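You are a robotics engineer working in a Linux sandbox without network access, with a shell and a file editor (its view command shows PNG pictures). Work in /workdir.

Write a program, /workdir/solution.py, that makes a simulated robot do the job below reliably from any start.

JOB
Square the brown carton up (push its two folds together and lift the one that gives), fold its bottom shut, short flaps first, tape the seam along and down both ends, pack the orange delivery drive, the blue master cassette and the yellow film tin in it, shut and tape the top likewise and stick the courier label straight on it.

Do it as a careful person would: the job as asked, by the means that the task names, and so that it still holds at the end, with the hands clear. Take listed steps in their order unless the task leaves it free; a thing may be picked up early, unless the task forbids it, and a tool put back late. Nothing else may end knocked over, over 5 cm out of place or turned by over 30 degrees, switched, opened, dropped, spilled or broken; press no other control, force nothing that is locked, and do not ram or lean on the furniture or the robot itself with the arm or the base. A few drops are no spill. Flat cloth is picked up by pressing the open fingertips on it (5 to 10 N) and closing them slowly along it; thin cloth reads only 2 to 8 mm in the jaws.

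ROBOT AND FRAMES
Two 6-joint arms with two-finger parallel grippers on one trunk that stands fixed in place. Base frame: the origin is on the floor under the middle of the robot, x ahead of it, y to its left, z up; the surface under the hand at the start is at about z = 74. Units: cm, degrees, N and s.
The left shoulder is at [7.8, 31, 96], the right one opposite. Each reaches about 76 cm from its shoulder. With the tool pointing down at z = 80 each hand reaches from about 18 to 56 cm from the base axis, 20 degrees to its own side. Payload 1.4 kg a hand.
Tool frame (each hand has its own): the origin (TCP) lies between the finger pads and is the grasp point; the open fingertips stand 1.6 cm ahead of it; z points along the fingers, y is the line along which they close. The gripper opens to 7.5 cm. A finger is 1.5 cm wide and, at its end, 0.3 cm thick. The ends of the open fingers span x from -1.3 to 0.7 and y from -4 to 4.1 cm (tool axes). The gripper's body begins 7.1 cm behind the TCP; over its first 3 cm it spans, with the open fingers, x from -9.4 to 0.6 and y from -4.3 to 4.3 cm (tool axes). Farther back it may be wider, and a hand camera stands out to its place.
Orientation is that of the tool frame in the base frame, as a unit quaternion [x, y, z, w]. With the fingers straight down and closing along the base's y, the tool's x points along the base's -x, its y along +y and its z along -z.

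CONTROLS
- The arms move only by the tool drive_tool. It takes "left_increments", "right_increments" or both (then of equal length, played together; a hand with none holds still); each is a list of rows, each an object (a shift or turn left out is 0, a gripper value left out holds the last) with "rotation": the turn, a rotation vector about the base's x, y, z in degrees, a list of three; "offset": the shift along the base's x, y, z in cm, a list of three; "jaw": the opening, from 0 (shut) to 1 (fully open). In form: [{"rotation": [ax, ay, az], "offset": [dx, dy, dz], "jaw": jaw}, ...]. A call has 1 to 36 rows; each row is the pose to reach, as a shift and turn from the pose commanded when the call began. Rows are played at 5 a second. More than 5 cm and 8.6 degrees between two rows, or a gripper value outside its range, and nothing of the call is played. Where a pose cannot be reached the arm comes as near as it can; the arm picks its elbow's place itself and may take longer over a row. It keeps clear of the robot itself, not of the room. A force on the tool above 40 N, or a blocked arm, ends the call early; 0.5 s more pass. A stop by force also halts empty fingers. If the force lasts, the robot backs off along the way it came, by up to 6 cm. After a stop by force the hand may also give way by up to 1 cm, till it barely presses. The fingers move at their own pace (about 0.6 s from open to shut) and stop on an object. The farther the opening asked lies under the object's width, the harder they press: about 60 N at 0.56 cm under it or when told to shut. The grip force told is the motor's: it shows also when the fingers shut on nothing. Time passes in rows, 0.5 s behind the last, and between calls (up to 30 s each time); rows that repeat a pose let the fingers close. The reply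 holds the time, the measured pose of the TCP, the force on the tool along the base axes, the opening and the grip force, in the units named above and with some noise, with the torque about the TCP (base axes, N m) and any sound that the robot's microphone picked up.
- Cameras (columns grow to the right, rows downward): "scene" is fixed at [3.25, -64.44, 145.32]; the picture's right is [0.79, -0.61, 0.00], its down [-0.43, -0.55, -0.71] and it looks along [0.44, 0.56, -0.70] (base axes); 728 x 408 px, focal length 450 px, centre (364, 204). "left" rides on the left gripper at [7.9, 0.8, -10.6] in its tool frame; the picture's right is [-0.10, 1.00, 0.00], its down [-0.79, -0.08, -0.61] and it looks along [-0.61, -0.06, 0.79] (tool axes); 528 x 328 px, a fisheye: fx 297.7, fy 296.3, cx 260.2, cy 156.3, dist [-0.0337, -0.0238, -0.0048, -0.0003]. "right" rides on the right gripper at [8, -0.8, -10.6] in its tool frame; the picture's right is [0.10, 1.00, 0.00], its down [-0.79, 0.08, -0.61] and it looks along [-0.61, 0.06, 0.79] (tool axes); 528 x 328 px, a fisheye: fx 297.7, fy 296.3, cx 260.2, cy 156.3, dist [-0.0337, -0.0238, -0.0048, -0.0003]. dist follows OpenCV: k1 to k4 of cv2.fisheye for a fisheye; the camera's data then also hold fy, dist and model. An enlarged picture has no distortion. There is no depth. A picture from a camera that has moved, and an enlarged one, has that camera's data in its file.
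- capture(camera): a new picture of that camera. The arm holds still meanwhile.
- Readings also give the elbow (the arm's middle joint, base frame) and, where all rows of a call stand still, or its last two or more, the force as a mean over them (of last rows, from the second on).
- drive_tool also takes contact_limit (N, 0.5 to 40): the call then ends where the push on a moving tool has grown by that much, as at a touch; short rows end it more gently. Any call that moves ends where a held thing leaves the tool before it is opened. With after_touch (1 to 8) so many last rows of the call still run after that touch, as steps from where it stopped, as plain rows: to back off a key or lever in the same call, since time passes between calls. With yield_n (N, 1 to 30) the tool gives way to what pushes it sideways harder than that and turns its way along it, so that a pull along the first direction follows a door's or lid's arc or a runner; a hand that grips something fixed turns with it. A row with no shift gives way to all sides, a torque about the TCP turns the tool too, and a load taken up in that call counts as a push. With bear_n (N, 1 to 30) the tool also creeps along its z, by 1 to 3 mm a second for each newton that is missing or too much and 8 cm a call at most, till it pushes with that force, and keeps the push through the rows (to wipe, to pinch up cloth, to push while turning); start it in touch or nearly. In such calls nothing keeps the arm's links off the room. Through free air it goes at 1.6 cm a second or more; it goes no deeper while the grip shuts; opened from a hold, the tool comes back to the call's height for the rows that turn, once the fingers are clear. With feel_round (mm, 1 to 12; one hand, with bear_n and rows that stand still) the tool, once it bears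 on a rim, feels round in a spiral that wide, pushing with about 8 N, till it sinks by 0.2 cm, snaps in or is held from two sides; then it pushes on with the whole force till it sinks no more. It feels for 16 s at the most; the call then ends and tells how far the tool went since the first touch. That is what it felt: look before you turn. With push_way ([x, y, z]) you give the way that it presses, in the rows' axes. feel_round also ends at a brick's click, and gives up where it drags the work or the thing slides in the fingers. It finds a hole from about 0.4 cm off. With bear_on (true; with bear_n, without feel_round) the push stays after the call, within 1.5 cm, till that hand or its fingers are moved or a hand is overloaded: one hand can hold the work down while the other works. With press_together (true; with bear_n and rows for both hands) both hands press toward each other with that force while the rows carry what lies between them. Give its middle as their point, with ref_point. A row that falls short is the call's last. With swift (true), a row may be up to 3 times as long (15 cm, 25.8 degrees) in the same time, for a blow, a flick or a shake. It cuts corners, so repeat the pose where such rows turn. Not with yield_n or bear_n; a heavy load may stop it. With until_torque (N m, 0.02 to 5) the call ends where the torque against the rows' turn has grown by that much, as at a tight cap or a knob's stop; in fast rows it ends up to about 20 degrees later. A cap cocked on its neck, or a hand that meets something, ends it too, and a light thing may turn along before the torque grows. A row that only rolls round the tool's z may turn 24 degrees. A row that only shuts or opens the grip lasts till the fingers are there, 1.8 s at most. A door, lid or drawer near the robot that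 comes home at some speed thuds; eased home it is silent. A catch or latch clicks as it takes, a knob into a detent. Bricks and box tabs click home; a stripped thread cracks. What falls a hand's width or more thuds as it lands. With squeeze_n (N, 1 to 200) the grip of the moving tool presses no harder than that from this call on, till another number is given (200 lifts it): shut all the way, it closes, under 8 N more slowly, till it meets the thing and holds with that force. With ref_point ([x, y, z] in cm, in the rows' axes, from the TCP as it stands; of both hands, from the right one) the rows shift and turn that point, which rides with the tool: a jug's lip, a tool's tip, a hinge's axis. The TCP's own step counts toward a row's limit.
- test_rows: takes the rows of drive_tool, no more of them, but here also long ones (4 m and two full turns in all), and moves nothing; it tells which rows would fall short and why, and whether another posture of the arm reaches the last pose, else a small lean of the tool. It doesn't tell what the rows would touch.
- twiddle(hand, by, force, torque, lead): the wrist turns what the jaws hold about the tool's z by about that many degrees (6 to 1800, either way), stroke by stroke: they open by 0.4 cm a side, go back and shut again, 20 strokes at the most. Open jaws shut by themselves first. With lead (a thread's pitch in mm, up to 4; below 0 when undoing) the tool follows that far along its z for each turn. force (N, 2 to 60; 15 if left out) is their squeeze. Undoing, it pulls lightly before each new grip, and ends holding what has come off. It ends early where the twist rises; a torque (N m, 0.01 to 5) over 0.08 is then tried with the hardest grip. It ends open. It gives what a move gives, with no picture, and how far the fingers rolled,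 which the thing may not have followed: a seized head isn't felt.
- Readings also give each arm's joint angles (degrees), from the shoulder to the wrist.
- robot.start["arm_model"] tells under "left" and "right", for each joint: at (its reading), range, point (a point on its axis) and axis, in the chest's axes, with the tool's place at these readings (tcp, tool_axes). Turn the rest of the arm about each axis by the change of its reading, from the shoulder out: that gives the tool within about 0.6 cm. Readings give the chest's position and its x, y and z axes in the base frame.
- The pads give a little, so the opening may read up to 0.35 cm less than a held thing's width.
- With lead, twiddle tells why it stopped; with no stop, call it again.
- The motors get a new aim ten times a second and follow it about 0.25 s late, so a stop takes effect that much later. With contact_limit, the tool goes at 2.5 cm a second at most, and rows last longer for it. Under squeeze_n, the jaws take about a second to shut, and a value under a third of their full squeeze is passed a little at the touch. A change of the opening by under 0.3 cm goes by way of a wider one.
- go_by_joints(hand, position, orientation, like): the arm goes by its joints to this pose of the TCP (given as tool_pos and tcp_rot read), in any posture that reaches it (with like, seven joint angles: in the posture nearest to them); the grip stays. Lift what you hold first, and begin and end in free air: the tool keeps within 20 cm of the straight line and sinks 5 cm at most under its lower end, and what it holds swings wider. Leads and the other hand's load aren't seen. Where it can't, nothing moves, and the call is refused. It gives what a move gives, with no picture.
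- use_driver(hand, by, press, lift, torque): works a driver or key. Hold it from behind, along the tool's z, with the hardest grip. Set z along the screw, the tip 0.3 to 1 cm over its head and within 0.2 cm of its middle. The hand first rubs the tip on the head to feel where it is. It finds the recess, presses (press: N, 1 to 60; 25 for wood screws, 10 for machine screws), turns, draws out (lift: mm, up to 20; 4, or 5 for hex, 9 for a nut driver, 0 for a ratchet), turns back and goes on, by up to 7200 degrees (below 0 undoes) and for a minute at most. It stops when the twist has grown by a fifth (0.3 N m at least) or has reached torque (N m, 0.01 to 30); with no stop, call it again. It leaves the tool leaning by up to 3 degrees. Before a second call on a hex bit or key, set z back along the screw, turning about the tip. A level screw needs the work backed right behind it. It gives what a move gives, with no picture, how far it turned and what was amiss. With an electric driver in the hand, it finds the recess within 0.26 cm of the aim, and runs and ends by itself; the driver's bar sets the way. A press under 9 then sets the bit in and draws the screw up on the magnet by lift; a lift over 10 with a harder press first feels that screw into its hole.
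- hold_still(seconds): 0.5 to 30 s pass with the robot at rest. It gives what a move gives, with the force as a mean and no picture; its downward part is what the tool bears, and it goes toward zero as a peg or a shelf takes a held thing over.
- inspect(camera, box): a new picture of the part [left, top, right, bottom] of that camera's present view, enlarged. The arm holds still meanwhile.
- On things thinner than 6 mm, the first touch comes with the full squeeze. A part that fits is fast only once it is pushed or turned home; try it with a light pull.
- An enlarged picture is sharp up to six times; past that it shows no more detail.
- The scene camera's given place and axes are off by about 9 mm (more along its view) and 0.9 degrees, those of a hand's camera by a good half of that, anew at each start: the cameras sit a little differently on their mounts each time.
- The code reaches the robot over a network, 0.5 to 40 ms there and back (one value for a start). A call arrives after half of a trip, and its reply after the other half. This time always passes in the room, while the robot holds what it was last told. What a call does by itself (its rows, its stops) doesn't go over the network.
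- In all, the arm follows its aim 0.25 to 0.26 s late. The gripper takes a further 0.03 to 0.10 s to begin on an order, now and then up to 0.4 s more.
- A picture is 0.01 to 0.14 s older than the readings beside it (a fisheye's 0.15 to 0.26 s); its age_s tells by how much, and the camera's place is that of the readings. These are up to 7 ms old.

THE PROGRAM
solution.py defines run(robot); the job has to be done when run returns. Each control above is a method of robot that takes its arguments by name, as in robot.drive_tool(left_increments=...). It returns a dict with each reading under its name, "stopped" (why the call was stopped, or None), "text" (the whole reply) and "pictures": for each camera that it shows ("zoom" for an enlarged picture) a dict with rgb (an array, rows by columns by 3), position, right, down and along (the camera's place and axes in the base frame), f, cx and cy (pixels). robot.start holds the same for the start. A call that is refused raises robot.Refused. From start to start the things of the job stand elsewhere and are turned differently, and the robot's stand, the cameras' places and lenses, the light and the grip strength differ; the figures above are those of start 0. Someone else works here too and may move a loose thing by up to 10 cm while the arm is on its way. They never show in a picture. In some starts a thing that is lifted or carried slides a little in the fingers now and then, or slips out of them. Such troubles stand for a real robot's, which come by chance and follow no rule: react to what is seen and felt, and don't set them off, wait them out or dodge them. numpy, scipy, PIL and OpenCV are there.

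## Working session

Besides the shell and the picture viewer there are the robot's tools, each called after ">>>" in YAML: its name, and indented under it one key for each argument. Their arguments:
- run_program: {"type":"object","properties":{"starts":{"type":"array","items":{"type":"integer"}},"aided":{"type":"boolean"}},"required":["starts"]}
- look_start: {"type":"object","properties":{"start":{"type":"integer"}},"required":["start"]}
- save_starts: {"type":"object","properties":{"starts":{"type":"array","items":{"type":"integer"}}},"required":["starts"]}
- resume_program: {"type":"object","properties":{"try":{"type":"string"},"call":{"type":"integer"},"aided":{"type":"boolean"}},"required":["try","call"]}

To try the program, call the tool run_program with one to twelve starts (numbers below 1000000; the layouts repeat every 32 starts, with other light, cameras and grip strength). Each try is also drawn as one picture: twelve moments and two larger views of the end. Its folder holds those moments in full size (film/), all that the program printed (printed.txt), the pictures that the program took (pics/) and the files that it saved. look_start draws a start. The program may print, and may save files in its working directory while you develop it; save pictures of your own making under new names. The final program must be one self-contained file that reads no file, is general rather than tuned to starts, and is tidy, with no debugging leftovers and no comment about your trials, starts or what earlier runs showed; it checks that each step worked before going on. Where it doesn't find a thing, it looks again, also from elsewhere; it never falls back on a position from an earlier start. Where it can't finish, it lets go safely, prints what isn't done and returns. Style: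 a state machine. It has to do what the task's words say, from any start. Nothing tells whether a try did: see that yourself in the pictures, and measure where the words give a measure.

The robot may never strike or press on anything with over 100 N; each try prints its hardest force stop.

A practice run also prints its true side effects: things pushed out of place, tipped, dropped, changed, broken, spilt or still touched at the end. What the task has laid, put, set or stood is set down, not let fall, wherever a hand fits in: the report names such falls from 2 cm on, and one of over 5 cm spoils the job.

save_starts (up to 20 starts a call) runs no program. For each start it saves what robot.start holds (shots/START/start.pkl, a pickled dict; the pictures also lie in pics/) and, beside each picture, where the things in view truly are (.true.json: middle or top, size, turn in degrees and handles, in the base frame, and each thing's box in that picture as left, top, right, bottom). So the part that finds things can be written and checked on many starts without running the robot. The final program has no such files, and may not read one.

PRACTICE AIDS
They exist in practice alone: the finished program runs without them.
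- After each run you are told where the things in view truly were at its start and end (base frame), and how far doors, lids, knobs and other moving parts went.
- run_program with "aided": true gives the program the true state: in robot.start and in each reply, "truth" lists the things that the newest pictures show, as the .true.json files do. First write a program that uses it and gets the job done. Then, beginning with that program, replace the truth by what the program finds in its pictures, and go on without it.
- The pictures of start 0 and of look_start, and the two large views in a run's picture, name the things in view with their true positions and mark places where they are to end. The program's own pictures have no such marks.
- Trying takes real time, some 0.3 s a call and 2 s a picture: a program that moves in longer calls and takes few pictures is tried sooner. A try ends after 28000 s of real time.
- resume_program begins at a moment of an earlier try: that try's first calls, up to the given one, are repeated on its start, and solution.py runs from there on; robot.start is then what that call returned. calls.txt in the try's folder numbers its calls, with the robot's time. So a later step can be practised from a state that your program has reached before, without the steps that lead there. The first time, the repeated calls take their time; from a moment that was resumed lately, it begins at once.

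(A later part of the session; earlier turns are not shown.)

```bash
cd /workdir && sed -n 401,771p src/f_job.py
```

```text
        return within(anchor, away(-36), step(corner), *(step(angle, 3.6) for angle in np.linspace(corner, 100, 5)),
                      step(70, 1), step(52), away(-31))

    def pop(self, anchor):
        """Push the folds together till the creases give, and take the rising fold on past square."""
        arms = self.arms

        def span():
            return np.linalg.norm(arms.tip("left") - arms.tip("right"))

        lower, close, *_ = self.popping(anchor)
        self.pilot.go(lower[0], {"left": 0, "right": next(self.gaps)})
        arms.move(lower[1], speed=6)
        arms.move(*close, speed=3)
        if not 30.0 < span() < 34.5:
            raise Trouble("the flat carton is not between the fingertips")
        _, _, lift, harder, arc, away = self.popping(Pose((*arms.tip("left")[:2], TABLE), anchor.R), span())
        arms.move(*lift, speed=4)
        for step in harder:
            before = span()
            arms.move(step, speed=4, dwell=2)
            if span() < min(before - 0.7, 31.5):
                arms.move(*arc, *away, speed=6)
                return
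        arms.move(*lift[::-1], *lower[::-1], speed=6)
        raise Trouble("the folds did not give")

    def square_up(self):
        carton = self.carton
        anchor = carton.frame @ Pose(11.6 * X, turn(Z, -90))
        if carton.values[3] < carton.AJAR:
            self.pop(anchor)
        else:
            over, *steps = self.widening(anchor @ Pose(-0.6 * Y), carton.values[3])
            self.pilot.go(over, dict.fromkeys(HANDS, 0))
            self.arms.move(*steps, speed=6)
        carton.values[3] = carton.SLANTED
        self.eyes.locate(carton)
        if carton.values[3] < 35:
            raise Trouble("the carton did not open")
        return self.stand_up

    @staticmethod
    def clasping(frame, corner=48.0):
        """Steps that push the lying, slanted carton square by its short bottom flaps and clasp it there."""
        def step(angle, gap=0.0, push=0.0, tilt=-3):
            c, s, _ = spoke(angle)
            up, out = vec(0, -c, s), vec(0, s, c)
            left = vec(-7.5, 10, 0.35) + 5.0 * up + (0.55 + gap) * out
            edge = vec(-8.2, -10, 0.35) + 12.7 * up - 0.35 * out
            right = edge - (0, gap + (1.1 if tilt < 20 else 0.2), 2.6)
            along = unit(left - (edge if tilt < 20 else right))
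            return {"left": finger("left", left, 30, 35 + 0.62 * (angle - 48), -push * along),
                    "right": finger("right", right, 30, tilt, push * along)}

        return [within(frame, step(corner, 3.5)),
                within(frame, step(corner), *(step(angle, 0, 3.5) for angle in np.linspace(corner, 98, 5)), step(96, 0, 3.5, 65))]

    def stand_up(self):
        """Lift the carton by its short bottom flaps, so that it swings bottom up, and crease them to hold it square."""
        carton, arms = self.carton, self.arms
        frame = carton.frame @ Pose(R=turn(Z, -90))
        near, clasp = self.clasping(frame, carton.values[3])
        self.pilot.go(near[0], dict.fromkeys(HANDS, 0))
        arms.move(*clasp, speed=4)
        begin = Pose((arms.tip("left") + arms.tip("right")) / 2, frame.R)
        first = begin.inv() @ arms.tip("left")
        last = np.linalg.norm(first) * unit(vec(-2.2, 10, 0))
        end = level(*self.flat_place.p[:2], 0, 21.2)

        def holding(left, pitch, tilt=65, push=3.5, press=0.0):
            return {hand: finger(hand, side * left, pitch, tilt, -side * push * unit(left) - press * Z) for hand, side in SIDE.items()}

        high = end.shifted(vec(-3.5, 0, 1.8))
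        lift = [within(begin.toward(high, share), holding(np.linalg.norm(first) * unit(first + (last - first) * share ** 2),
                                                          30 - 15 * share))[0] for share in (0, 0.3, 0.6, 0.85, 1)]
        arms.move(*lift, speed=6, dwell=3)
        crease = within(end, holding(last, 15))
        for inward, lower, tilt, push, press in ((0, 0.8, 62, 8, 0), (1.2, 1.2, 57, 9, 0), (2.2, 2.5, 49, 7, 3),
                                                 (3.0, 3.3, 41, 4, 5), (3.5, 4.8, 33, 1, 5)):
            crease += within(end.shifted(-lower * Z), holding(last - inward * Y, 15, tilt, push, press))
        arms.move(*crease, speed=4)
        arms.move(*within(end, holding(last + 5 * Y, 15, 30, 0)), speed=6)
        carton.lying, carton.short, carton.values = False, carton.CREASED, vec(*end.p[:2], 97, 95, 0)
        self.eyes.locate(carton)
        if abs(carton.values[3] - 90) > 25:
            raise Trouble("the carton does not stand square")
        return self.short_flaps

    # ---- flaps

    def facing(self, yaw, height=0.0):
        """The standing carton's frame, by whichever end heads nearer to `yaw`."""
        x, y, own = self.carton.values[:3]
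        return level(x, y, yaw + wrap(own - yaw, 180), height)

    def short_flaps(self):
        """Bend the short flaps far in, one while the other keeps the carton square, so that they spring back level."""
        carton, arms = self.carton, self.arms
        self.swing(level(*self.flat_place.p[:2], 90), (15.0, 50.0))
        frame = self.facing(90, carton.waist + carton.SHORT_HINGE) @ Pose(R=turn(Z, -90))
        pushed = np.clip((frame.p - self.flat_place.p)[1], -2.5, 2.5) * (carton.short == carton.CREASED)

        def plan(hand, pitch):
            rest = min(carton.short + 11 * SIDE[hand] * pushed, 50)  # in creasing, the carton went toward the flap that gave more

            def on(angle, push=0.0, gap=0.0):
                c, s, _ = spoke(angle)
                normal = vec(0, c, s)
                at = vec(-1.5, 10.17 - 5.6 * s, 5.6 * c) + (0.4 + gap) * normal
                return either(hand, at, pitch, np.interp(angle, (25, 90, 155), (40, 18, 7)), -push * normal)

            fold = [on(angle, min(0.25 * (angle - rest), 5.5)) for angle in np.linspace(rest, 120, 8)]
            bend, wait = [on(138, 5.5), on(156, 6), on(156, 6), on(138, 4), on(120, 2.5)], [on(120, 4)] * 5
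            return within(frame, on(rest, 0, 3), *fold, *(bend + wait if hand == "left" else wait + bend), on(95), on(75), on(75, 0, 9))

        steps = self.pilot.pair(plan, self.pilot.solids(carton), pitch=(18, 24, 30, 36))
        self.pilot.go(steps[0], dict.fromkeys(HANDS, 0))
        for phase in (steps[1:11], steps[11:16], steps[16:]):
            arms.move(*phase, speed=6)
        carton.short = 88
        self.eyes.locate(carton)
        return self.long_flaps

    def swing(self, place, tolerance=(2.0, 6.0)):
        """Pinch a long flap and slide the standing carton round to a place."""
        carton, arms = self.carton, self.arms
        for _ in range(4):
            begin = self.facing(heading(place.R[:, 0]))
            if (begin.gap(place) < tolerance).all() or carton.values[4] > 20:
                return
            least = wrap(heading(place.R[:, 0]) - heading(begin.R[:, 0]))

            def plan(hand, side, back, lean, pitch, angle):
                hold = Pose((0, side * 6.67, carton.lid + 4.4), turn(Z, back) @ turn(Y, -lean) @ DOWN)
                way = [Pose(begin.toward(place, share).p, turn(Z, share * angle) @ begin.R) @ hold for share in np.linspace(0, 1, 7)]
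                first, last = (Pose(pose.p + 5 * Z, turn(spoke(self.pilot.outward(hand, pose.p) - 90), pitch) @ pose.R)
                               for pose in (way[0], way[-1]))
                return [{hand: pose} for pose in (first, *way, last)]

            steps = self.pilot.steps(plan, self.pilot.solids(carton), hand=("right", "left"), side=(1, -1), back=(0, 180),
                                     lean=(0, 15, -15, 30, -30), pitch=(10, 25), angle=(least, least - math.copysign(180, least)))
            (hand,) = steps[0]
            self.pilot.park(OTHER[hand])
            self.pilot.go(steps[0], {hand: 4.5})
            arms.move(steps[1], speed=6)
            arms.move(jaws={hand: 0})
            arms.move(*steps[2:-1], spin=30, speed=10)
            arms.move(jaws={hand: 3.5})
            arms.move(steps[-1], speed=8)
            carton.values[:3] = *place.p[:2], heading(place.R[:, 0])
            self.eyes.locate(carton)
        raise Trouble("the carton did not slide to its place")

    def long_flaps(self):
        """Fold both long flaps down and leave the left hand's open fingers across the seam."""
        carton, arms = self.carton, self.arms
        self.swing(self.tape_place)
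        lid = self.facing(0, carton.lid)

        def plan(hand, pitch, tilt, x):
            def on(angle, gap=0.0):
                c, s, _ = spoke(angle)
                normal = vec(0, c, s)
                at = vec(x, 6.67 - 5.4 * s, 5.4 * c - 0.18) + (0.4 + gap) * normal
                return either(hand, at, pitch, tilt - angle * 20 / 90, -min(0.3 * angle, 7.5) * normal)
            return within(lid, on(0, 2.5), *(on(angle) for angle in (0, 10, 25, 40, 55, 70, 80, 90)))

        steps = self.pilot.pair(plan, self.pilot.solids(carton), pitch=(15, 25, 35, 45, 55), tilt=(48,), x=(0, -2, -4))
        self.pilot.go(steps[0], dict.fromkeys(HANDS, 0))
        arms.move(*steps[1:], speed=4)
        if any((lid.inv() @ arms.tip(hand))[2] > 1.8 for hand in HANDS):
            raise Trouble("the long flaps did not go down")
        carton.values[4] = 90

        def spread(y, z, press=0.0):
            return {"left": finger("left", (-4.3, y, z), 33, 0, -press * Z)}

        keep = finger("right", lid.inv() @ arms.tip("right"), 10, 52, -8.5 * Z)
        arms.move(*within(lid, {"left": finger("left", (-2, 4.3, 7.5), 35, 20), "right": keep}))
        arms.move(*within(lid, spread(1.8, 6.5)), jaws={"left": 3.6})
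        arms.move(*within(lid, spread(1.3, 4), spread(0.1, 2.5, 5), spread(-0.3, 0.5, 8), spread(-0.1, 0.5, 22)), speed=4)
        arms.move(*within(lid, {"right": finger("right", (0, -10, 6), 10, 52)}))
        return self.take_gun

    # ---- taping

    def slide_gun(self, goal):
        """Slide the gun round over the table by its handle."""
        gun, hold = self.gun, Gun.SLIDING_HOLD
        self.grasp_gun(hold, 3.0)
        self.arms.move(*({"right": gun.frame.toward(goal, share) @ hold} for share in np.linspace(0, 1, 6)))
        gun.values[:] = *goal.p[:2], heading(goal.R[:, 0])
        self.leave("right")
        self.eyes.locate(gun, ["right"])

    def grasp_gun(self, hold, borne):
        gun, to_tool = self.gun, hold.inv()
        _, grasp = self.come_to(gun, "right", lambda: within(gun.frame, {"right": hold.shifted(9 * Z)}, {"right": hold}), 6)
        self.arms.move(grasp, speed=8)
        self.grip("right", gun, 2.2, np.column_stack([to_tool @ [(0, 0, 2.9), Gun.ROLLER, (-17.5, -2.5, 2.9)], (6.0, 3.0, 2.0)]))
        self.arms.load["right"] = (borne, to_tool @ Gun.MIDDLE)

    def take_gun(self):
        """Take the gun with the camera on the roller's side, turning it on the table first if the wrist needs that."""
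        gun, arms, pilot = self.gun, self.arms, self.pilot
        self.eyes.locate(gun, ["right"])

        def plan(yaw, nearer):
            hold = level(gun.values[0] - nearer, gun.values[1], yaw) @ Gun.TAPING_HOLD
            return [{"right": hold}, {"right": hold.shifted(7 * Z)}]

        if pilot.choose(plan, yaw=[gun.values[2]], nearer=[0])[1] < 0:
            choice, _ = pilot.choose(plan, yaw=range(30, 75, 10), nearer=(0, 2, 4, 6, 8))
            self.slide_gun(level(gun.values[0] - choice["nearer"], gun.values[1], choice["yaw"]))
        self.grasp_gun(Gun.TAPING_HOLD, Gun.WEIGHT)
        hold = arms.aim["right"]
        arms.move({"right": hold.shifted(Z)}, {"right": hold.shifted(9 * Z)}, speed=8)
        return self.tape

    def tape(self):
        """Roll tape up the far end, along the seam and down the near end, and tip the gun to cut it."""
        carton, arms, pilot = self.carton, self.arms, self.pilot
        lid = self.facing(0, carton.lid)
        taper, bare = Taper(arms, lid), self.eyes.look(["left"])
        pilot.go(taper.far_steps()[0])
        arms.move(taper.far_steps()[1], speed=6)
        taper.sight(*bare, *self.eyes.look(["left"]))
        taper.up_far_end()
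        taper.along((9.0, 7.7, 6.3, 5.0))

        def aside(yaw, pitch):
            return within(lid, {"left": finger("left", (0, 17, 7), pitch, 0, yaw=yaw)})

        arms.move(*within(lid, *({"left": finger("left", at, pitch)} for at, pitch in (((-5, 0, 0.5), 33), ((-6, 2, 3), 40), ((-6, 9, 3), 40)))), speed=8)
        arms.move(*pilot.steps(aside, pilot.solids(), yaw=(-30, -15, 0), pitch=(35, 45)))
        taper.along(np.linspace(3.1, -9.2, 7))

        def steady(**values):
            return [{**left, **right} for right in [{}] + taper.near_steps() for left in taper.steadying(**values)]

        steadying = pilot.steps(steady, x=(1, 3, -1, 5), yaw=(0, -20, 20), tilt=(35, 28, 42))[:3]
        arms.move(*steadying, speed=10, jaws={"left": 0})
        taper.down_near_end()
        arms.move(*steadying[::-1], speed=10)
        return self.lay_gun_down

    def lay_gun_down(self):
        self.put_back("right")
        self.eyes.locate(self.carton)
        if self.carton.values[4] < 65:
            raise Trouble("the tape does not hold the flaps")
        return self.take_label if self.carton.floored else self.turn_over

    # ---- turning over and packing

    def turn_over(self):
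        """Lift the carton by the long flaps that it stands on, so that it swings round, and set it on its bottom."""
        carton, arms = self.carton, self.arms
        begin, others = self.facing(0), self.pilot.solids(carton)
        swept = slab(range(0, 19, 2), (-8, 0, 8), [5])
        frame = max((level(*begin.p[:2], yaw) for yaw in (0, -10, -20, -30)), key=lambda f: min(others.distance(f @ swept).min(), 0))

        def plan(hand, pitch, tilt):
            def at(x, z, push=4.0, gap=0.0):
                return either(hand, vec(x, 7.1 + gap, z), pitch, tilt, -push * Y)

            return (within(begin, at(-2, 3.8, 0, 3), at(-2, 3.8, 0), at(-2, 3.8)) +
                    within(frame, at(-2, 3.8), at(-1, 7), at(0, 10.5), at(-2, 13), at(-2, 16), at(0, 19), at(2, 19), at(2, 12.7),
                           at(2, 12.7, 0), at(2, 13, 0, 3.5)))

        steps = self.pilot.pair(plan, others, pitch=(15, 25, 35, 45, 55), tilt=(60, 55, 50))
        self.pilot.go(steps[0], dict.fromkeys(HANDS, 0))
        arms.move(*steps[1:], speed=5)
        carton.floored, carton.short, carton.values[4] = True, 0, 0
        self.eyes.locate(carton)
        return self.pack

    def lowering(self, item, frame):
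        """Steps that take an item into the carton, the hand leaning to keep its camera and wrist off the flaps."""
        end = np.sign(item.place)
        x = end * max(abs(item.place), 2.5)
        return within(frame, *({"left": finger("left", (x, -1.1, z), -12 if item.layer else -17, -11 * end, yaw=90 + 90 * end)}
                               for z in (20, 6 + item.layer, 2.1 + item.layer)))

    def pack(self):
        """Put the next item into the carton."""
        carton, arms, pilot, item = self.carton, self.arms, self.pilot, self.unpacked[0]
        self.swing(self.pack_place, (3.0, 10.0))
        pilot.park("right")
        self.eyes.locate(item, ["left"])
        self.make_handy(item, [carton.frame @ slab((-10.5, 10.5), (-7, 7), (0, 9))])
        frame = self.facing(heading(self.pack_place.R[:, 0]))
        over, low, down = self.lowering(item, frame)
        offset = max(2.5 - abs(item.place), 0)

        def plan(yaw, lean):
            return within(item.frame @ Pose(R=turn(Z, yaw)), *({"left": finger("left", (-offset, 0, z), -lean)} for z in (5, 0.45)))

        above, grasp = self.come_to(item, "left", lambda: pilot.steps(
            plan, pilot.solids(item), OPENING, yaw=range(0, 360, 45 if item.round else 180),
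            lean=np.arange(12 if item.layer else 17, -4, -2.5)), OPENING)
        arms.move(grasp, speed=6)
        self.grip("left", item, item.width, [(side * (item.length / 2 - 3) - offset, 0, 1.0, 2.5) for side in (1, -1)], 30)
        arms.move(above, speed=8)
        pilot.go(over)
        arms.move(low, speed=10)
        arms.move(down, speed=4)
        self.let_go("left", 1.2)
        arms.move(low, over, speed=10)
        self.eyes.look(["left"])
        self.unpacked.remove(item)
        self.eyes.locate(carton)
        return self.pack if self.unpacked else self.short_flaps

    # ---- label, and tidying up

    def take_label(self):
        arms, pilot = self.arms, self.pilot
        self.eyes.locate(self.feeder, ["left"])

        def plan(pitch, tilt):
            return within(self.feeder.frame, *({"left": finger("left", (x, 0, z), pitch, tilt, roll=-90)}
                                               for x, z in ((-8, 8), (-3.8, 7.5), (-6.8, 9), (-11, 14))))

        choice, _ = pilot.choose(plan, pilot.solids(self.feeder), 3.4, pitch=(65, 60, 55), tilt=(10, 20, 30, 40, 0))
        before, edge, *away = plan(**choice)
        self.label_tilt = choice["tilt"]
        pilot.go(before, {"left": 3.4})
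        arms.move(edge, speed=5)
        arms.move(jaws={"left": 0})
        arms.move(*away, speed=4)
        pilot.cargo["left"] = np.array([(0, 0, z, 4.0) for z in (4, 8)])
        return self.stick_label

    def stick_label(self):
        arms, pilot = self.arms, self.pilot
        lid = self.facing(0, self.carton.lid)

        def left(x, z, pitch=64):
            return {"left": lid @ finger("left", (x, 0, z), pitch, self.label_tilt, roll=-90)}

        def right(x, z, press=0.0):
            return {"right": lid @ finger("right", (x, 0, z), 35, 0, -press * Z, yaw=65)}

        pilot.go(left(-2, 8))
        self.eyes.lookout({"right": lid @ vec(2, 0, 5)}, 7)
        arms.move(left(-2, 4.5), left(-3.1, 1.6), speed=3)
        pilot.cargo["left"] = np.zeros((1, 4))
        pilot.go(right(4, 4), {"right": 0})
        pilot.cargo["left"] = np.empty((0, 4))
        arms.move(right(4, 0.3), right(4, 0.3, 8), speed=5)
        arms.move(left(-3.1, 1.8), jaws={"left": 1.1}, dwell=3)
        arms.move(left(-5.4, 2.2), left(-8, 2.5), left(-10, 5), speed=4)
        pilot.park("left")
        arms.move(right(4, 0.3), right(4, 3), right(-3, 3), right(-3, 0.3), right(-3, 0.3, 8), right(-3, 0.3), right(-3, 5), speed=8)
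        self.eyes.locate(self.carton)
        return self.tidy

    def tidy(self):
        """Slide the gun back to where it lay and take the hands away."""
        self.eyes.locate(self.gun, ["right"])
        if (self.gun.frame.gap(self.gun_home) > (2.5, 12)).any():
            self.slide_gun(self.gun_home)
        self.pilot.park()
        return None


def run(robot):
    Job(robot).run()
```

```bash
cd /workdir && cat src/d_camera.py src/e_eyes.py
```

```text
# ---------------------------------------------------------------- pictures

def ramp(values, low, high):
    """0 at `low`, rising evenly to 1 at `high`."""
    return np.clip((values - low) / (high - low), 0.0, 1.0)


# Hue is the direction of (log R/G, log G/B) in degrees and strength is its length: (hue from, hue to, least strength).
COLOURS = {"card": (33, 69, 0.27), "red": (-10, 27, 0.45), "orange": (30, 66, 0.55), "yellow": (73, 100, 0.4),
           "blue": (-160, -95, 0.17)}


class View:
    """A picture with its camera. `doubt` is how far the camera may be off, in cm and degrees."""

    def __init__(self, rgb, pose, focal, centre, doubt, dist=None, seen=None, grey=None):
        self.rgb, self.pose, self.focal, self.centre, self.doubt, self.dist = rgb, pose, focal, centre, doubt, dist
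        self.seen = np.ones(rgb.shape[:2], np.uint8) if seen is None else seen
        self.smooth = cv2.GaussianBlur(rgb.astype(np.float32), (0, 0), 0.9)
        self.camera = self.angles = None  # which camera took it, and the joints of its arm as read
        logs = np.log(self.smooth + 4)
        if grey is None:
            pale = logs[(np.abs(np.diff(logs)).max(-1) < 0.25) & (self.smooth.min(-1) > 70)]
            grey = np.median(pale[np.argsort(pale[:, 0] - pale[:, 2])[:len(pale) * 2 // 3]], 0) if len(pale) > 99 else np.full(3, 5.0)
        self.grey = grey  # the table's colour
        red, green = np.moveaxis(-np.diff(logs - grey), -1, 0).astype(np.float32)
        self.hue, self.strength = np.degrees(np.arctan2(green, red)), np.hypot(red, green)
        self.light = np.exp((logs - grey).max(-1)).astype(np.float32)

    @classmethod
    def of(cls, picture, doubt):
        axes = np.array([picture["right"], picture["down"], picture["along"]], float).T
        return cls(np.ascontiguousarray(picture["rgb"]),
                   Pose(picture["position"], Rotation.from_matrix(axes).as_matrix()),
                   vec(picture["f"], picture.get("fy", picture["f"])), vec(picture["cx"], picture["cy"]) - 0.5, doubt,
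                   np.array(picture["dist"], float) if picture.get("model") == "fisheye" else None)

    def _bent(self, angle):
        return angle * np.polyval([*self.dist[::-1], 1.0], angle ** 2)

    def project(self, points, pose=None):
        """Pixels of base-frame points."""
        local = (pose or self.pose).inv() @ points
        if self.dist is None:
            return local[..., :2] / np.maximum(local[..., 2:], 1.0) * self.focal + self.centre
        radius = np.maximum(np.linalg.norm(local[..., :2], axis=-1, keepdims=True), 1e-9)
        angle = np.minimum(np.arctan2(radius, local[..., 2:]), 1.35)
        return local[..., :2] / radius * self._bent(angle) * self.focal + self.centre

    def rays(self, pixels):
        flat = (np.asarray(pixels, float) - self.centre) / self.focal
        if self.dist is not None:
            radius = np.maximum(np.linalg.norm(flat, axis=-1, keepdims=True), 1e-9)
            angles = np.linspace(0, 1.35, 300)
            flat = flat / radius * np.tan(np.interp(radius, self._bent(angles), angles))
        return np.concatenate([flat, np.ones_like(flat[..., :1])], -1) @ self.pose.R.T

    def hide(self, centres, radii):
        """Mark what lies behind these balls as not seen."""
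        rows, columns = self.seen.shape
        rays = self.rays(np.stack(np.meshgrid(np.arange(1.5, columns, 4), np.arange(1.5, rows, 4)), -1))
        centres = centres - self.pose.p
        along = rays @ centres.T / np.linalg.norm(rays, axis=-1, keepdims=True)
        free = (along < np.sqrt(np.maximum((centres ** 2).sum(1) - radii ** 2, 0))).all(-1)
        self.seen &= cv2.resize(free.astype(np.uint8), (columns, rows), interpolation=cv2.INTER_NEAREST)

    def sample(self, points, image=None):
        """An image's values at a grid of base-frame points; 0 outside it."""
        pixels = self.project(points).astype(np.float32)
        return cv2.remap(self.rgb if image is None else image, pixels, None, cv2.INTER_LINEAR)

    def facing(self, point, radius, half=200):
        """The picture as a straight lens aimed at `point` would show it, `radius` cm to all sides."""
        along = unit(point - self.pose.p)
        right = unit(np.cross(self.pose.R[:, 1], along))
        axes = np.array([right, np.cross(along, right), along]).T
        steps = np.arange(-half, half + 1) * radius / half
        grid = point + np.stack(np.meshgrid(steps, steps), -1) @ axes[:, :2].T
        focal = np.linalg.norm(point - self.pose.p) * half / radius
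        seen = cv2.erode(self.sample(grid, self.seen), np.ones((5, 5), np.uint8))
        return View(self.sample(grid), Pose(self.pose.p, axes), vec(focal, focal), vec(half, half), self.doubt,
                    seen=seen, grey=self.grey)

    def colour(self, name):
        """For each pixel, from -1 (not that colour) to 1 (that colour); 0 where it is hidden."""
        if name == "dark":
            share = np.minimum(ramp(self.light, 0.85, 0.65), ramp(self.strength, 0.5, 0.3))
        elif name == "pale":
            share = np.minimum(ramp(self.light, 0.7, 0.9), ramp(self.strength, 0.4, 0.25))
        else:
            low, high, least = COLOURS[name]
            red, green = ramp(self.smooth[..., 0], 230, 252), ramp(self.smooth[..., 1], 225, 250)
            high, least = high + 20 * red + 15 * green, least + (0.2 - least) * green  # clipped, a colour is yellower and paler
            share = np.min([ramp(self.hue, low - 4, low + 4), ramp(self.hue, high + 4, high - 4),
                            ramp(self.strength, 0.7 * least, 1.3 * least)], 0)
            if name == "yellow":  # in glare it cannot be told from white
                share = np.maximum(share, 0.5 * ramp(self.smooth[..., :2].min(-1), 246, 251))
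        return (2 * share - 1) * self.seen


class Sighting:
    """One view's part in a fit: the camera's correction, and where the thing's outlines show in the picture."""

    SPACING, WINDOW = 5.0, 4

    def __init__(self, view, patches):
        self.view, self.patches = view, [(view.colour(name), chosen) for name, chosen in patches.items()]
        self.shift, self.spread = np.zeros(6), np.repeat(view.doubt, 3)
        self.ends = self.shares = self.normals = self.targets = self.weights = None

    def camera(self, shift):
        return Pose(self.view.pose.p + shift[:3], from_rotvec(shift[3:]) @ self.view.pose.R)

    def silhouette(self, parts, chosen, shift):
        """The mask that the chosen parts cover, all corners' pixels, and the outlines as pairs of corner numbers."""
        mask, edges = np.zeros(self.view.seen.shape, np.uint8), []
        corners = self.view.project(np.vstack(parts), self.camera(shift)).astype(np.float32)
        firsts = np.cumsum([0] + [len(part) for part in parts])
        for k in chosen:
            hull = firsts[k] + cv2.convexHull(corners[firsts[k]:firsts[k + 1]], returnPoints=False).ravel()
            cv2.fillConvexPoly(mask, np.round(corners[hull] * 16).astype(np.int32), 1, shift=4)
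            edges += zip(hull, [*hull[1:], hull[0]])
        return mask, corners, np.array(edges)

    def cover(self, parts, shift):
        """How much of their own colour the patches cover, less what they cover of other colours."""
        total, free = 0.0, True
        for colour, chosen in reversed(self.patches):
            mask = self.silhouette(parts, chosen, shift)[0] > 0
            total, free = total + colour[mask & free].sum(), free & ~mask
        return total

    def trace(self, parts, reach):
        found = [self.trace_patch(parts, reach, *patch) for patch in self.patches]
        self.ends, self.shares, self.normals, self.targets, self.weights = map(np.concatenate, zip(*found))

    def trace_patch(self, parts, reach, colour, chosen):
        """Look across the expected outline, `reach` pixels each way, for where the colour ends."""
        mask, corners, edges = self.silhouette(parts, chosen, self.shift)
        along = corners[edges[:, 1]] - corners[edges[:, 0]]
        lengths = np.linalg.norm(along, axis=1) + 1e-6
        places = np.interp(np.arange(0, lengths.sum() * 0.999, self.SPACING), np.r_[0, lengths.cumsum()], np.arange(len(edges) + 1))
        edge, share = places.astype(int), places[:, None] % 1
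        pixels = corners[edges[edge, 0]] + share * along[edge]
        normals = along[edge, ::-1] * (1, -1) / lengths[edge, None]
        steps = np.arange(-reach - self.WINDOW - 1, reach + self.WINDOW + 2)
        grid = (pixels[:, None] + steps[:, None] * normals[:, None]).astype(np.float32)
        covered, seen, colour, rgb = (cv2.remap(image, grid, None, cv2.INTER_LINEAR)
                                      for image in (mask, self.view.seen, colour, self.view.smooth))
        kernel = -np.sign(np.arange(-self.WINDOW, self.WINDOW + 1.0))[None] / (2 * self.WINDOW)
        seen = cv2.erode(seen, np.ones(kernel.shape, np.uint8))
        fall = np.maximum(cv2.filter2D(colour, -1, kernel), 0) * seen * (np.abs(steps) <= reach)
        slope = np.linalg.norm(np.gradient(rgb, axis=1), axis=-1)
        score = fall * slope * np.exp(-0.5 * (steps / reach) ** 2)
        peak = slope ** 3 * (np.abs(steps - steps[score.argmax(1), None]) <= 2) + 1e-9
        targets = (pixels * normals).sum(1) + peak @ steps / peak.sum(1)
        weights = ramp(fall[np.arange(len(fall)), score.argmax(1)], 0.15, 0.5)
        outer = (covered[:, (steps >= 2) & (steps <= 5)].max(1) == 0) & (seen[:, len(steps) // 2] > 0)
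        return [found[outer] for found in (edges[edge], share, normals, targets, weights)]

    def misses(self, corners, shift):
        points = corners[self.ends[:, 0]] * (1 - self.shares) + corners[self.ends[:, 1]] * self.shares
        return (self.view.project(points, self.camera(shift)) * self.normals).sum(1) - self.targets


def climb(score, values, steps, scales=(4, 2, 1)):
    """Values near the given ones with the highest score, found by ever smaller steps."""
    best = score(values)
    for scale in scales:
        for _ in range(6):
            before = best
            for step in np.vstack([steps, -steps]) * scale:
                if (tried := score(values + step)) > best:
                    values, best = values + step, tried
            if best == before:
                break
    return values


def refine(sightings, shape, guess, ties, reaches=(14, 10, 7, 5, 4, 3), levers=None):
    """Fit a shape's values and the cameras' corrections to the outlines; returns them with the share that agrees.

    `ties` weigh how far the values stray from the guess; `levers` tell what correction they call for in each camera.
    """
    values, size = np.array(guess, float), len(guess)
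    for reach in reaches:
        for sighting in sightings:
            sighting.trace(shape(values), reach)
        for _ in range(2):
            corners = [np.vstack(shape(values + step)) for step in 0.01 * np.eye(size + 1, size)]
            rows, rests = [ties @ np.eye(size, size + 6 * len(sightings))], [ties @ (values - guess)]
            for k, sighting in enumerate(sightings):
                misses = sighting.misses(corners[-1], sighting.shift)
                lever = levers[k] if levers else np.zeros((6, size))
                J = np.zeros((rows[0].shape[1], len(misses) + 6))
                J[:size] = np.hstack([[(sighting.misses(moved, sighting.shift) - misses) / 0.01 for moved in corners[:-1]], -lever.T])
                J[size + 6 * k:][:6] = np.hstack([[(sighting.misses(corners[-1], sighting.shift + step) - misses) / 0.01
                                                   for step in 0.01 * np.eye(6)], np.eye(6)])
                trust = np.r_[np.sqrt(sighting.weights) / (1 + (3 * misses / reach) ** 2) / (1.5 + 0.3 * reach), 1 / sighting.spread]
                rows.append((J * trust).T)
                rests.append(np.r_[misses, sighting.shift - lever @ values] * trust)
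            J = np.vstack(rows)
            step = np.linalg.solve(J.T @ J, -J.T @ np.concatenate(rests))
            values += step[:size]
            for sighting, change in zip(sightings, step[size:].reshape(-1, 6)):
                sighting.shift = sighting.shift + change
    corners = np.vstack(shape(values))
    agrees = np.concatenate([(np.abs(s.misses(corners, s.shift)) < 2.0) * s.weights for s in sightings])
    return values, agrees.sum() / max(len(agrees), 30)
# ---------------------------------------------------------------- finding things

def finger_parts(opening):
    """The fingers as the hand's camera sees them, in the tool frame."""
    sections = ((1.6, 0.3, 0.17, -0.7), (0.9, 0.5, 0.28, -1.4), (-2, 0.6, 0.8, -3.2), (-5, 0.65, 2.05, -5.1), (-6.3, 0.65, 2.25, -6.1))
    rings = np.array([[(front, thick, z), (back, 0, z), (front, 0.4 * thick, z)] for z, front, thick, back in sections]) + opening / 2 * Y
    return [np.vstack(some) * (1, side, 1) for side in (1, -1) for some in (rings[:3], rings[2:])]


class Eyes:
    """Takes pictures and finds the things in them."""

    # How far off things may be: an arm's joints, its seat's shift and tilt, and its camera's turn; the scene camera's pose.
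    FIXES = {**dict.fromkeys(HANDS, (0.5, 0.8, 0.5, 3, 2, 3, 1.2, 0.6, 0.6, 0.4, 1.2, 0.4, 0.4, 0.4)),
             "scene": (0.7, 0.7, 0.7, 0.5, 0.5, 0.5)}
    CELL = 0.5
    MAP = np.stack(np.meshgrid(np.arange(16, 100, CELL), np.arange(-80, 65, CELL), TABLE, indexing="ij"), -1)[:, :, 0]

    def __init__(self, arms, pilot):
        self.arms, self.pilot = arms, pilot
        self.mount = {}  # each camera's pose, a hand's in its tool frame
        self.fixes = {camera: np.zeros(len(spread)) for camera, spread in self.FIXES.items()}
        self.front = None  # x of the table's front edge
        self.worktop = self.bare = None  # on the map: where the job's things may lie, and the distance to other things

    # ---- pictures

    def view(self, camera, picture):
        """A picture just taken, with the camera where the calibration puts it and the robot's own parts marked."""
        arms, view = self.arms, View.of(picture, (0.2, 0.2) if camera == "scene" else (0.15, 0.35))
        view.camera = camera
        if camera in HANDS:
            fingers = finger_parts(max(arms.width(camera), 0))
            view.pose = self.mount.get(camera) or arms.read_pose(camera).inv() @ view.pose
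            view.seen[int(view.project(vec(0.6, 0, -5.8))[1]):] = 0
            sighting = Sighting(view, {"dark": range(4)})
            if camera not in self.mount:
                sighting.spread = np.repeat((0.35, 0.2), 3)
                refine([sighting], lambda _: fingers, vec(0), np.eye(1), (25, 18, 14, 10, 7, 5, 4, 3))
            view.seen &= 1 - cv2.dilate(sighting.silhouette(fingers, range(4), sighting.shift)[0], np.ones((11, 11), np.uint8))
            view.pose, view.angles = sighting.camera(sighting.shift), arms.joints(camera) - arms.model[camera].bias
        self.mount.setdefault(camera, view.pose)
        self.place(view)
        for hand in set(HANDS) - {camera}:
            centres, radii = self.pilot.balls(hand, arms.joints(hand), arms.width(hand), laden=False)
            links = np.vstack([np.linspace(end, centres[-1], 9) for end in (arms.model[hand].points[0], centres[-4])])
            view.hide(np.vstack([centres, links]), np.r_[radii + 1.8, [5.0] * len(links)])
        return view

    def place(self, view):
        """Set a view's pose by the calibration; returns how it shifts and turns with each of its camera's fixes."""
        fixes, mount = self.fixes[view.camera], self.mount[view.camera]
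        if view.camera not in HANDS:
            view.pose = Pose(mount.p + fixes[:3], from_rotvec(fixes[3:]) @ mount.R)
            return np.eye(6)
        model = self.arms.model[view.camera]
        model.bias = fixes[:6].copy()
        model.seat = placing(model.points[0], model.points[0] + fixes[6:9], from_rotvec([*fixes[9:11], 0]))
        tool, points, axes = model.chain(view.angles + model.bias)
        view.pose = tool @ Pose(R=from_rotvec(fixes[11:])) @ mount
        points, axes = np.vstack([points, points[[0, 0]], [tool.p] * 3]), np.vstack([axes, X, Y, tool.R.T])
        return np.insert(np.hstack([np.radians(np.cross(axes, view.pose.p - points)), axes]), 6, np.eye(3, 6), 0).T

    def look(self, cameras):
        self.arms.rest()
        return [self.view(camera, self.arms.robot.capture(camera=camera)["pictures"][camera]) for camera in cameras]

    def lookout(self, targets, radius, aside=0, lean=10):
        """Take the hands to where their cameras see the targets past the open fingers, and take their pictures."""
        pilot, step, distance = self.pilot, {}, 22 + 0.9 * radius

        def plan(hand, yaw, pitch, share):
            sight = vec(8.0, 0, -10.6) + share * distance * turn(Y, -np.clip(20 + radius, 25, 34)) @ Z
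            axes = turn(Z, pilot.outward(hand, targets[hand]) - SIDE[hand] * yaw) @ turn(Y, -pitch) @ DOWN
            return [{**step, hand: placing(sight, targets[hand], axes)}]

        for hand in targets:
            (step,) = pilot.steps(plan, pilot.solids(), OPENING, hand=[hand], share=(1.0, 0.85, 1.2, 1.45),
                                  yaw=sorted(range(-60, 61, 15), key=lambda yaw: abs(yaw - aside)),
                                  pitch=sorted(range(-20, 41, 10), key=lambda pitch: abs(pitch - lean)))
        pilot.go(step, dict.fromkeys(targets, OPENING))
        return self.look(targets)

    def mosaic(self, views, colour, height):
        """On the map, from -1 to 1, how well the views agree on a colour at a height over the table."""
        grid, votes, weights = self.MAP + height * Z, 0.0, 0.0
        for view in views:
            sharpness = (view.focal[0] / np.linalg.norm(grid - view.pose.p, axis=-1) / view.doubt[0]) ** 2
            votes = votes + sharpness * view.sample(grid, view.colour(colour))
            weights = weights + sharpness * view.sample(grid, view.seen.astype(np.float32))
        return votes / (weights + 3.0)

    # ---- finding one thing

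    def search(self, thing, views, allowed, rest):
        """The values, with x and y where the map allows, at which a thing's patches match the views best from above."""
        parts = thing.parts([0, 0, 0, *rest])
        count = int((np.linalg.norm(np.vstack(parts)[:, :2], axis=1).max() + 3) / self.CELL)
        steps = np.arange(-count, count + 1) * self.CELL
        grid = slab(steps, steps, [0]).reshape(len(steps), len(steps), 3)
        layers, taken = [], np.False_
        for colour, chosen in reversed(thing.patches.items()):
            columns = Solids([np.vstack([parts[k] * (1, 1, 0) + z * Z for z in (-99, 99)]) for k in chosen])
            distance = columns.distance(grid)
            inside, ring = distance < 0, (distance > 1) & (distance < 3) & (colour != "pale")
            template = (inside & ~taken) / (inside & ~taken).sum() - 0.5 * ring / max(ring.sum(), 1)
            layers.append((self.mosaic(views, colour, parts[chosen[0]][:, 2].max() - TABLE), template))
            taken = inside | taken
        best = (-math.inf, None)
        for yaw in thing.YAWS:
            spin = cv2.getRotationMatrix2D((count, count), yaw, 1)
            scores = sum(cv2.filter2D(votes, -1, cv2.warpAffine(template, spin, template.shape), borderType=cv2.BORDER_CONSTANT)
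                         for votes, template in layers) + 9 * allowed
            if scores.max() > best[0]:
                best = (scores.max(), vec(*self.MAP.reshape(-1, 3)[scores.argmax(), :2], yaw, *rest))
        return best[1]

    @staticmethod
    def sightings(thing, views, values, spare=3.0, detail=10):
        middle, radius = thing.bounds(values)
        cuts = [view.facing(middle, radius + spare, int(detail * min(radius + spare, 20))) for view in views]
        return [Sighting(cut, thing.patches) for cut in cuts if cut.seen.mean() > 0.25]

    def fit(self, thing, views, guess):
        """The share of a thing's outline that agrees with the views near a guess, and its values there."""
        size, rough = len(guess), self.sightings(thing, views, guess, 6.0, 3)
        guess = climb(lambda tried: sum(sighting.cover(parts, sighting.shift) for parts in [thing.parts(tried)] for sighting in rough),
                      np.array(guess, float), np.diag((0.4, 0.4, 2.5, 2.5, 7)[:size]))
        sightings = self.sightings(thing, views, guess)
        ties = np.diag(1 / vec(3, 3, 15, 10, 10)[:size])
        return refine(sightings, thing.parts, guess, ties, (10, 7, 5, 4, 3))[::-1] if sightings else (0.0, guess)

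    def measure(self, thing, views, allowed=None):
        """Bring a thing's values up to date from the views, searching near it or where allowed; tells if they show it."""
        fits = [self.fit(thing, views, thing.values)]
        if fits[0][0] < 0.75:
            if allowed is None:
                allowed = np.linalg.norm(self.MAP - thing.frame.p, axis=-1) < 14
            fits += [self.fit(thing, views, self.search(thing, views, allowed, rest)) for rest in thing.variants()]
        share, values = max(fits, key=lambda fit: fit[0])
        if share > 0.4:
            thing.values = values
        return share > 0.4

    def locate(self, thing, hands=HANDS):
        """Look at a thing, from other sides and over the whole table if need be; returns the views that show it."""
        for aside, lean, wider in ((0, 10, 0), (35, 0, 8), (-35, 20, 8), (0, 0, 4), (20, 25, 0)):
            if wider == 4:
                thing.values = self.search(thing, self.look_round(), self.worktop, thing.values[3:])
            middle, radius = thing.bounds()
            views = self.lookout(dict.fromkeys(hands, middle), radius + wider, aside, lean)
            if len(hands) > 1 or wider:
                views += self.look(["scene"])
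            if self.measure(thing, views) and np.linalg.norm(thing.bounds()[0] - middle) < 4 + wider:
                return views
        raise Trouble(f"the {thing.name} was not found")

    # ---- the first look round

    def look_round(self):
        return (self.lookout({"left": vec(54, 30, TABLE), "right": vec(52, -42, TABLE)}, 24, lean=5) + self.look(["scene"]) +
                self.lookout({"left": vec(60, 12, TABLE), "right": vec(56, -8, TABLE)}, 28, lean=10))

    def calibrate(self, carton, views):
        """Find the flat carton and the errors of the arms and cameras together; returns the share of outline that agrees."""
        for first in (True, False):
            parts, (middle, _) = carton.parts(), carton.bounds()
            sightings, levers, ties = [], [], [np.diag(1 / np.concatenate([(9, 9, 30), *self.FIXES.values()]))]
            for view in views:
                lever = np.hstack([np.zeros((6, 3))] + [self.place(view) if camera == view.camera else np.zeros((6, len(fixes)))
                                                        for camera, fixes in self.fixes.items()])
                if view.camera in HANDS:  # the fingertips lie near where they are read
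                    to_tool = view.pose.R @ self.mount[view.camera].inv().p
                    ties.append((lever[:3] + np.cross(np.radians(lever[3:]), to_tool, axis=0)) / 1.2)
                whole = Sighting(view, carton.patches)
                shift = climb(lambda tried: whole.cover(parts, tried), np.zeros(6), np.eye(6)[3:]) if first else np.zeros(6)
                sighting = Sighting(view.facing(view.pose @ (whole.camera(shift).inv() @ middle), 24, 220), carton.patches)
                sighting.shift, sighting.spread = shift, sighting.spread * (1.0 if first else 0.4)
                sightings.append(sighting)
                levers.append(lever)
            values, share = refine(sightings, lambda tried: carton.parts([*tried[:3], carton.FLAT]),
                                   np.r_[carton.values[:3], -np.concatenate(list(self.fixes.values()))], np.vstack(ties),
                                   (25, 18, 14, 10, 7, 5) if first else (10, 7, 5, 4, 3), levers)
            carton.values[:3] = values[:3]
            for fixes, change in zip(self.fixes.values(), np.split(values[3:], (14, 28))):
                fixes += change
        return share

    def survey(self, carton, others):
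        """Find the carton and calibrate on it; then map the table and find the other things roughly."""
        arms = self.arms
        views = [] if self.mount else [self.view(camera, picture) for camera, picture in arms.robot.start["pictures"].items()]
        views += self.look_round()
        carton.values = self.search(carton, views, self.MAP[..., 0] < 66, [carton.FLAT])
        close = []
        for aside, lean in ((0, 5), (45, -10), (40, 30), (-40, 30), (-45, -5)):
            close += self.lookout(dict.fromkeys(HANDS, carton.bounds()[0]), 16, aside, lean)
        if self.calibrate(carton, close + [view for view in views if view.camera == "scene"]) < 0.55:
            self.fixes = {camera: 0 * fixes for camera, fixes in self.fixes.items()}
            raise Trouble("the flat carton was not found")
        views += close
        for view in views:
            self.place(view)
        arms.aim = {hand: arms.pose(hand) for hand in HANDS}
        pale, (x, y, _) = self.mosaic(views, "pale", 0), np.moveaxis(self.MAP, -1, 0)
        self.front = x[np.argmax((pale > 0.2).mean(1) > 0.25), 0]
        self.worktop = (x > self.front) & (x < self.front + 48) & (y < 40)
        for thing in others:
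            thing.values = self.search(thing, views, self.worktop, [])
        known = (self.pilot.solids().distance(self.MAP + 0.5 * Z) < 5) & self.worktop
        bare = cv2.medianBlur(((pale > -0.3) & (x > self.front) | known).astype(np.uint8), 9)
        self.bare = cv2.distanceTransform(bare, cv2.DIST_L2, 5) * self.CELL

    def bare_table(self, points):
        """How far points are from the table's edges and from what lies on it besides the job's things."""
        cells = np.clip(np.round((points - self.MAP[0, 0])[..., :2] / self.CELL).astype(int), 0, np.subtract(self.bare.shape, 1))
        return self.bare[cells[..., 0], cells[..., 1]]
```

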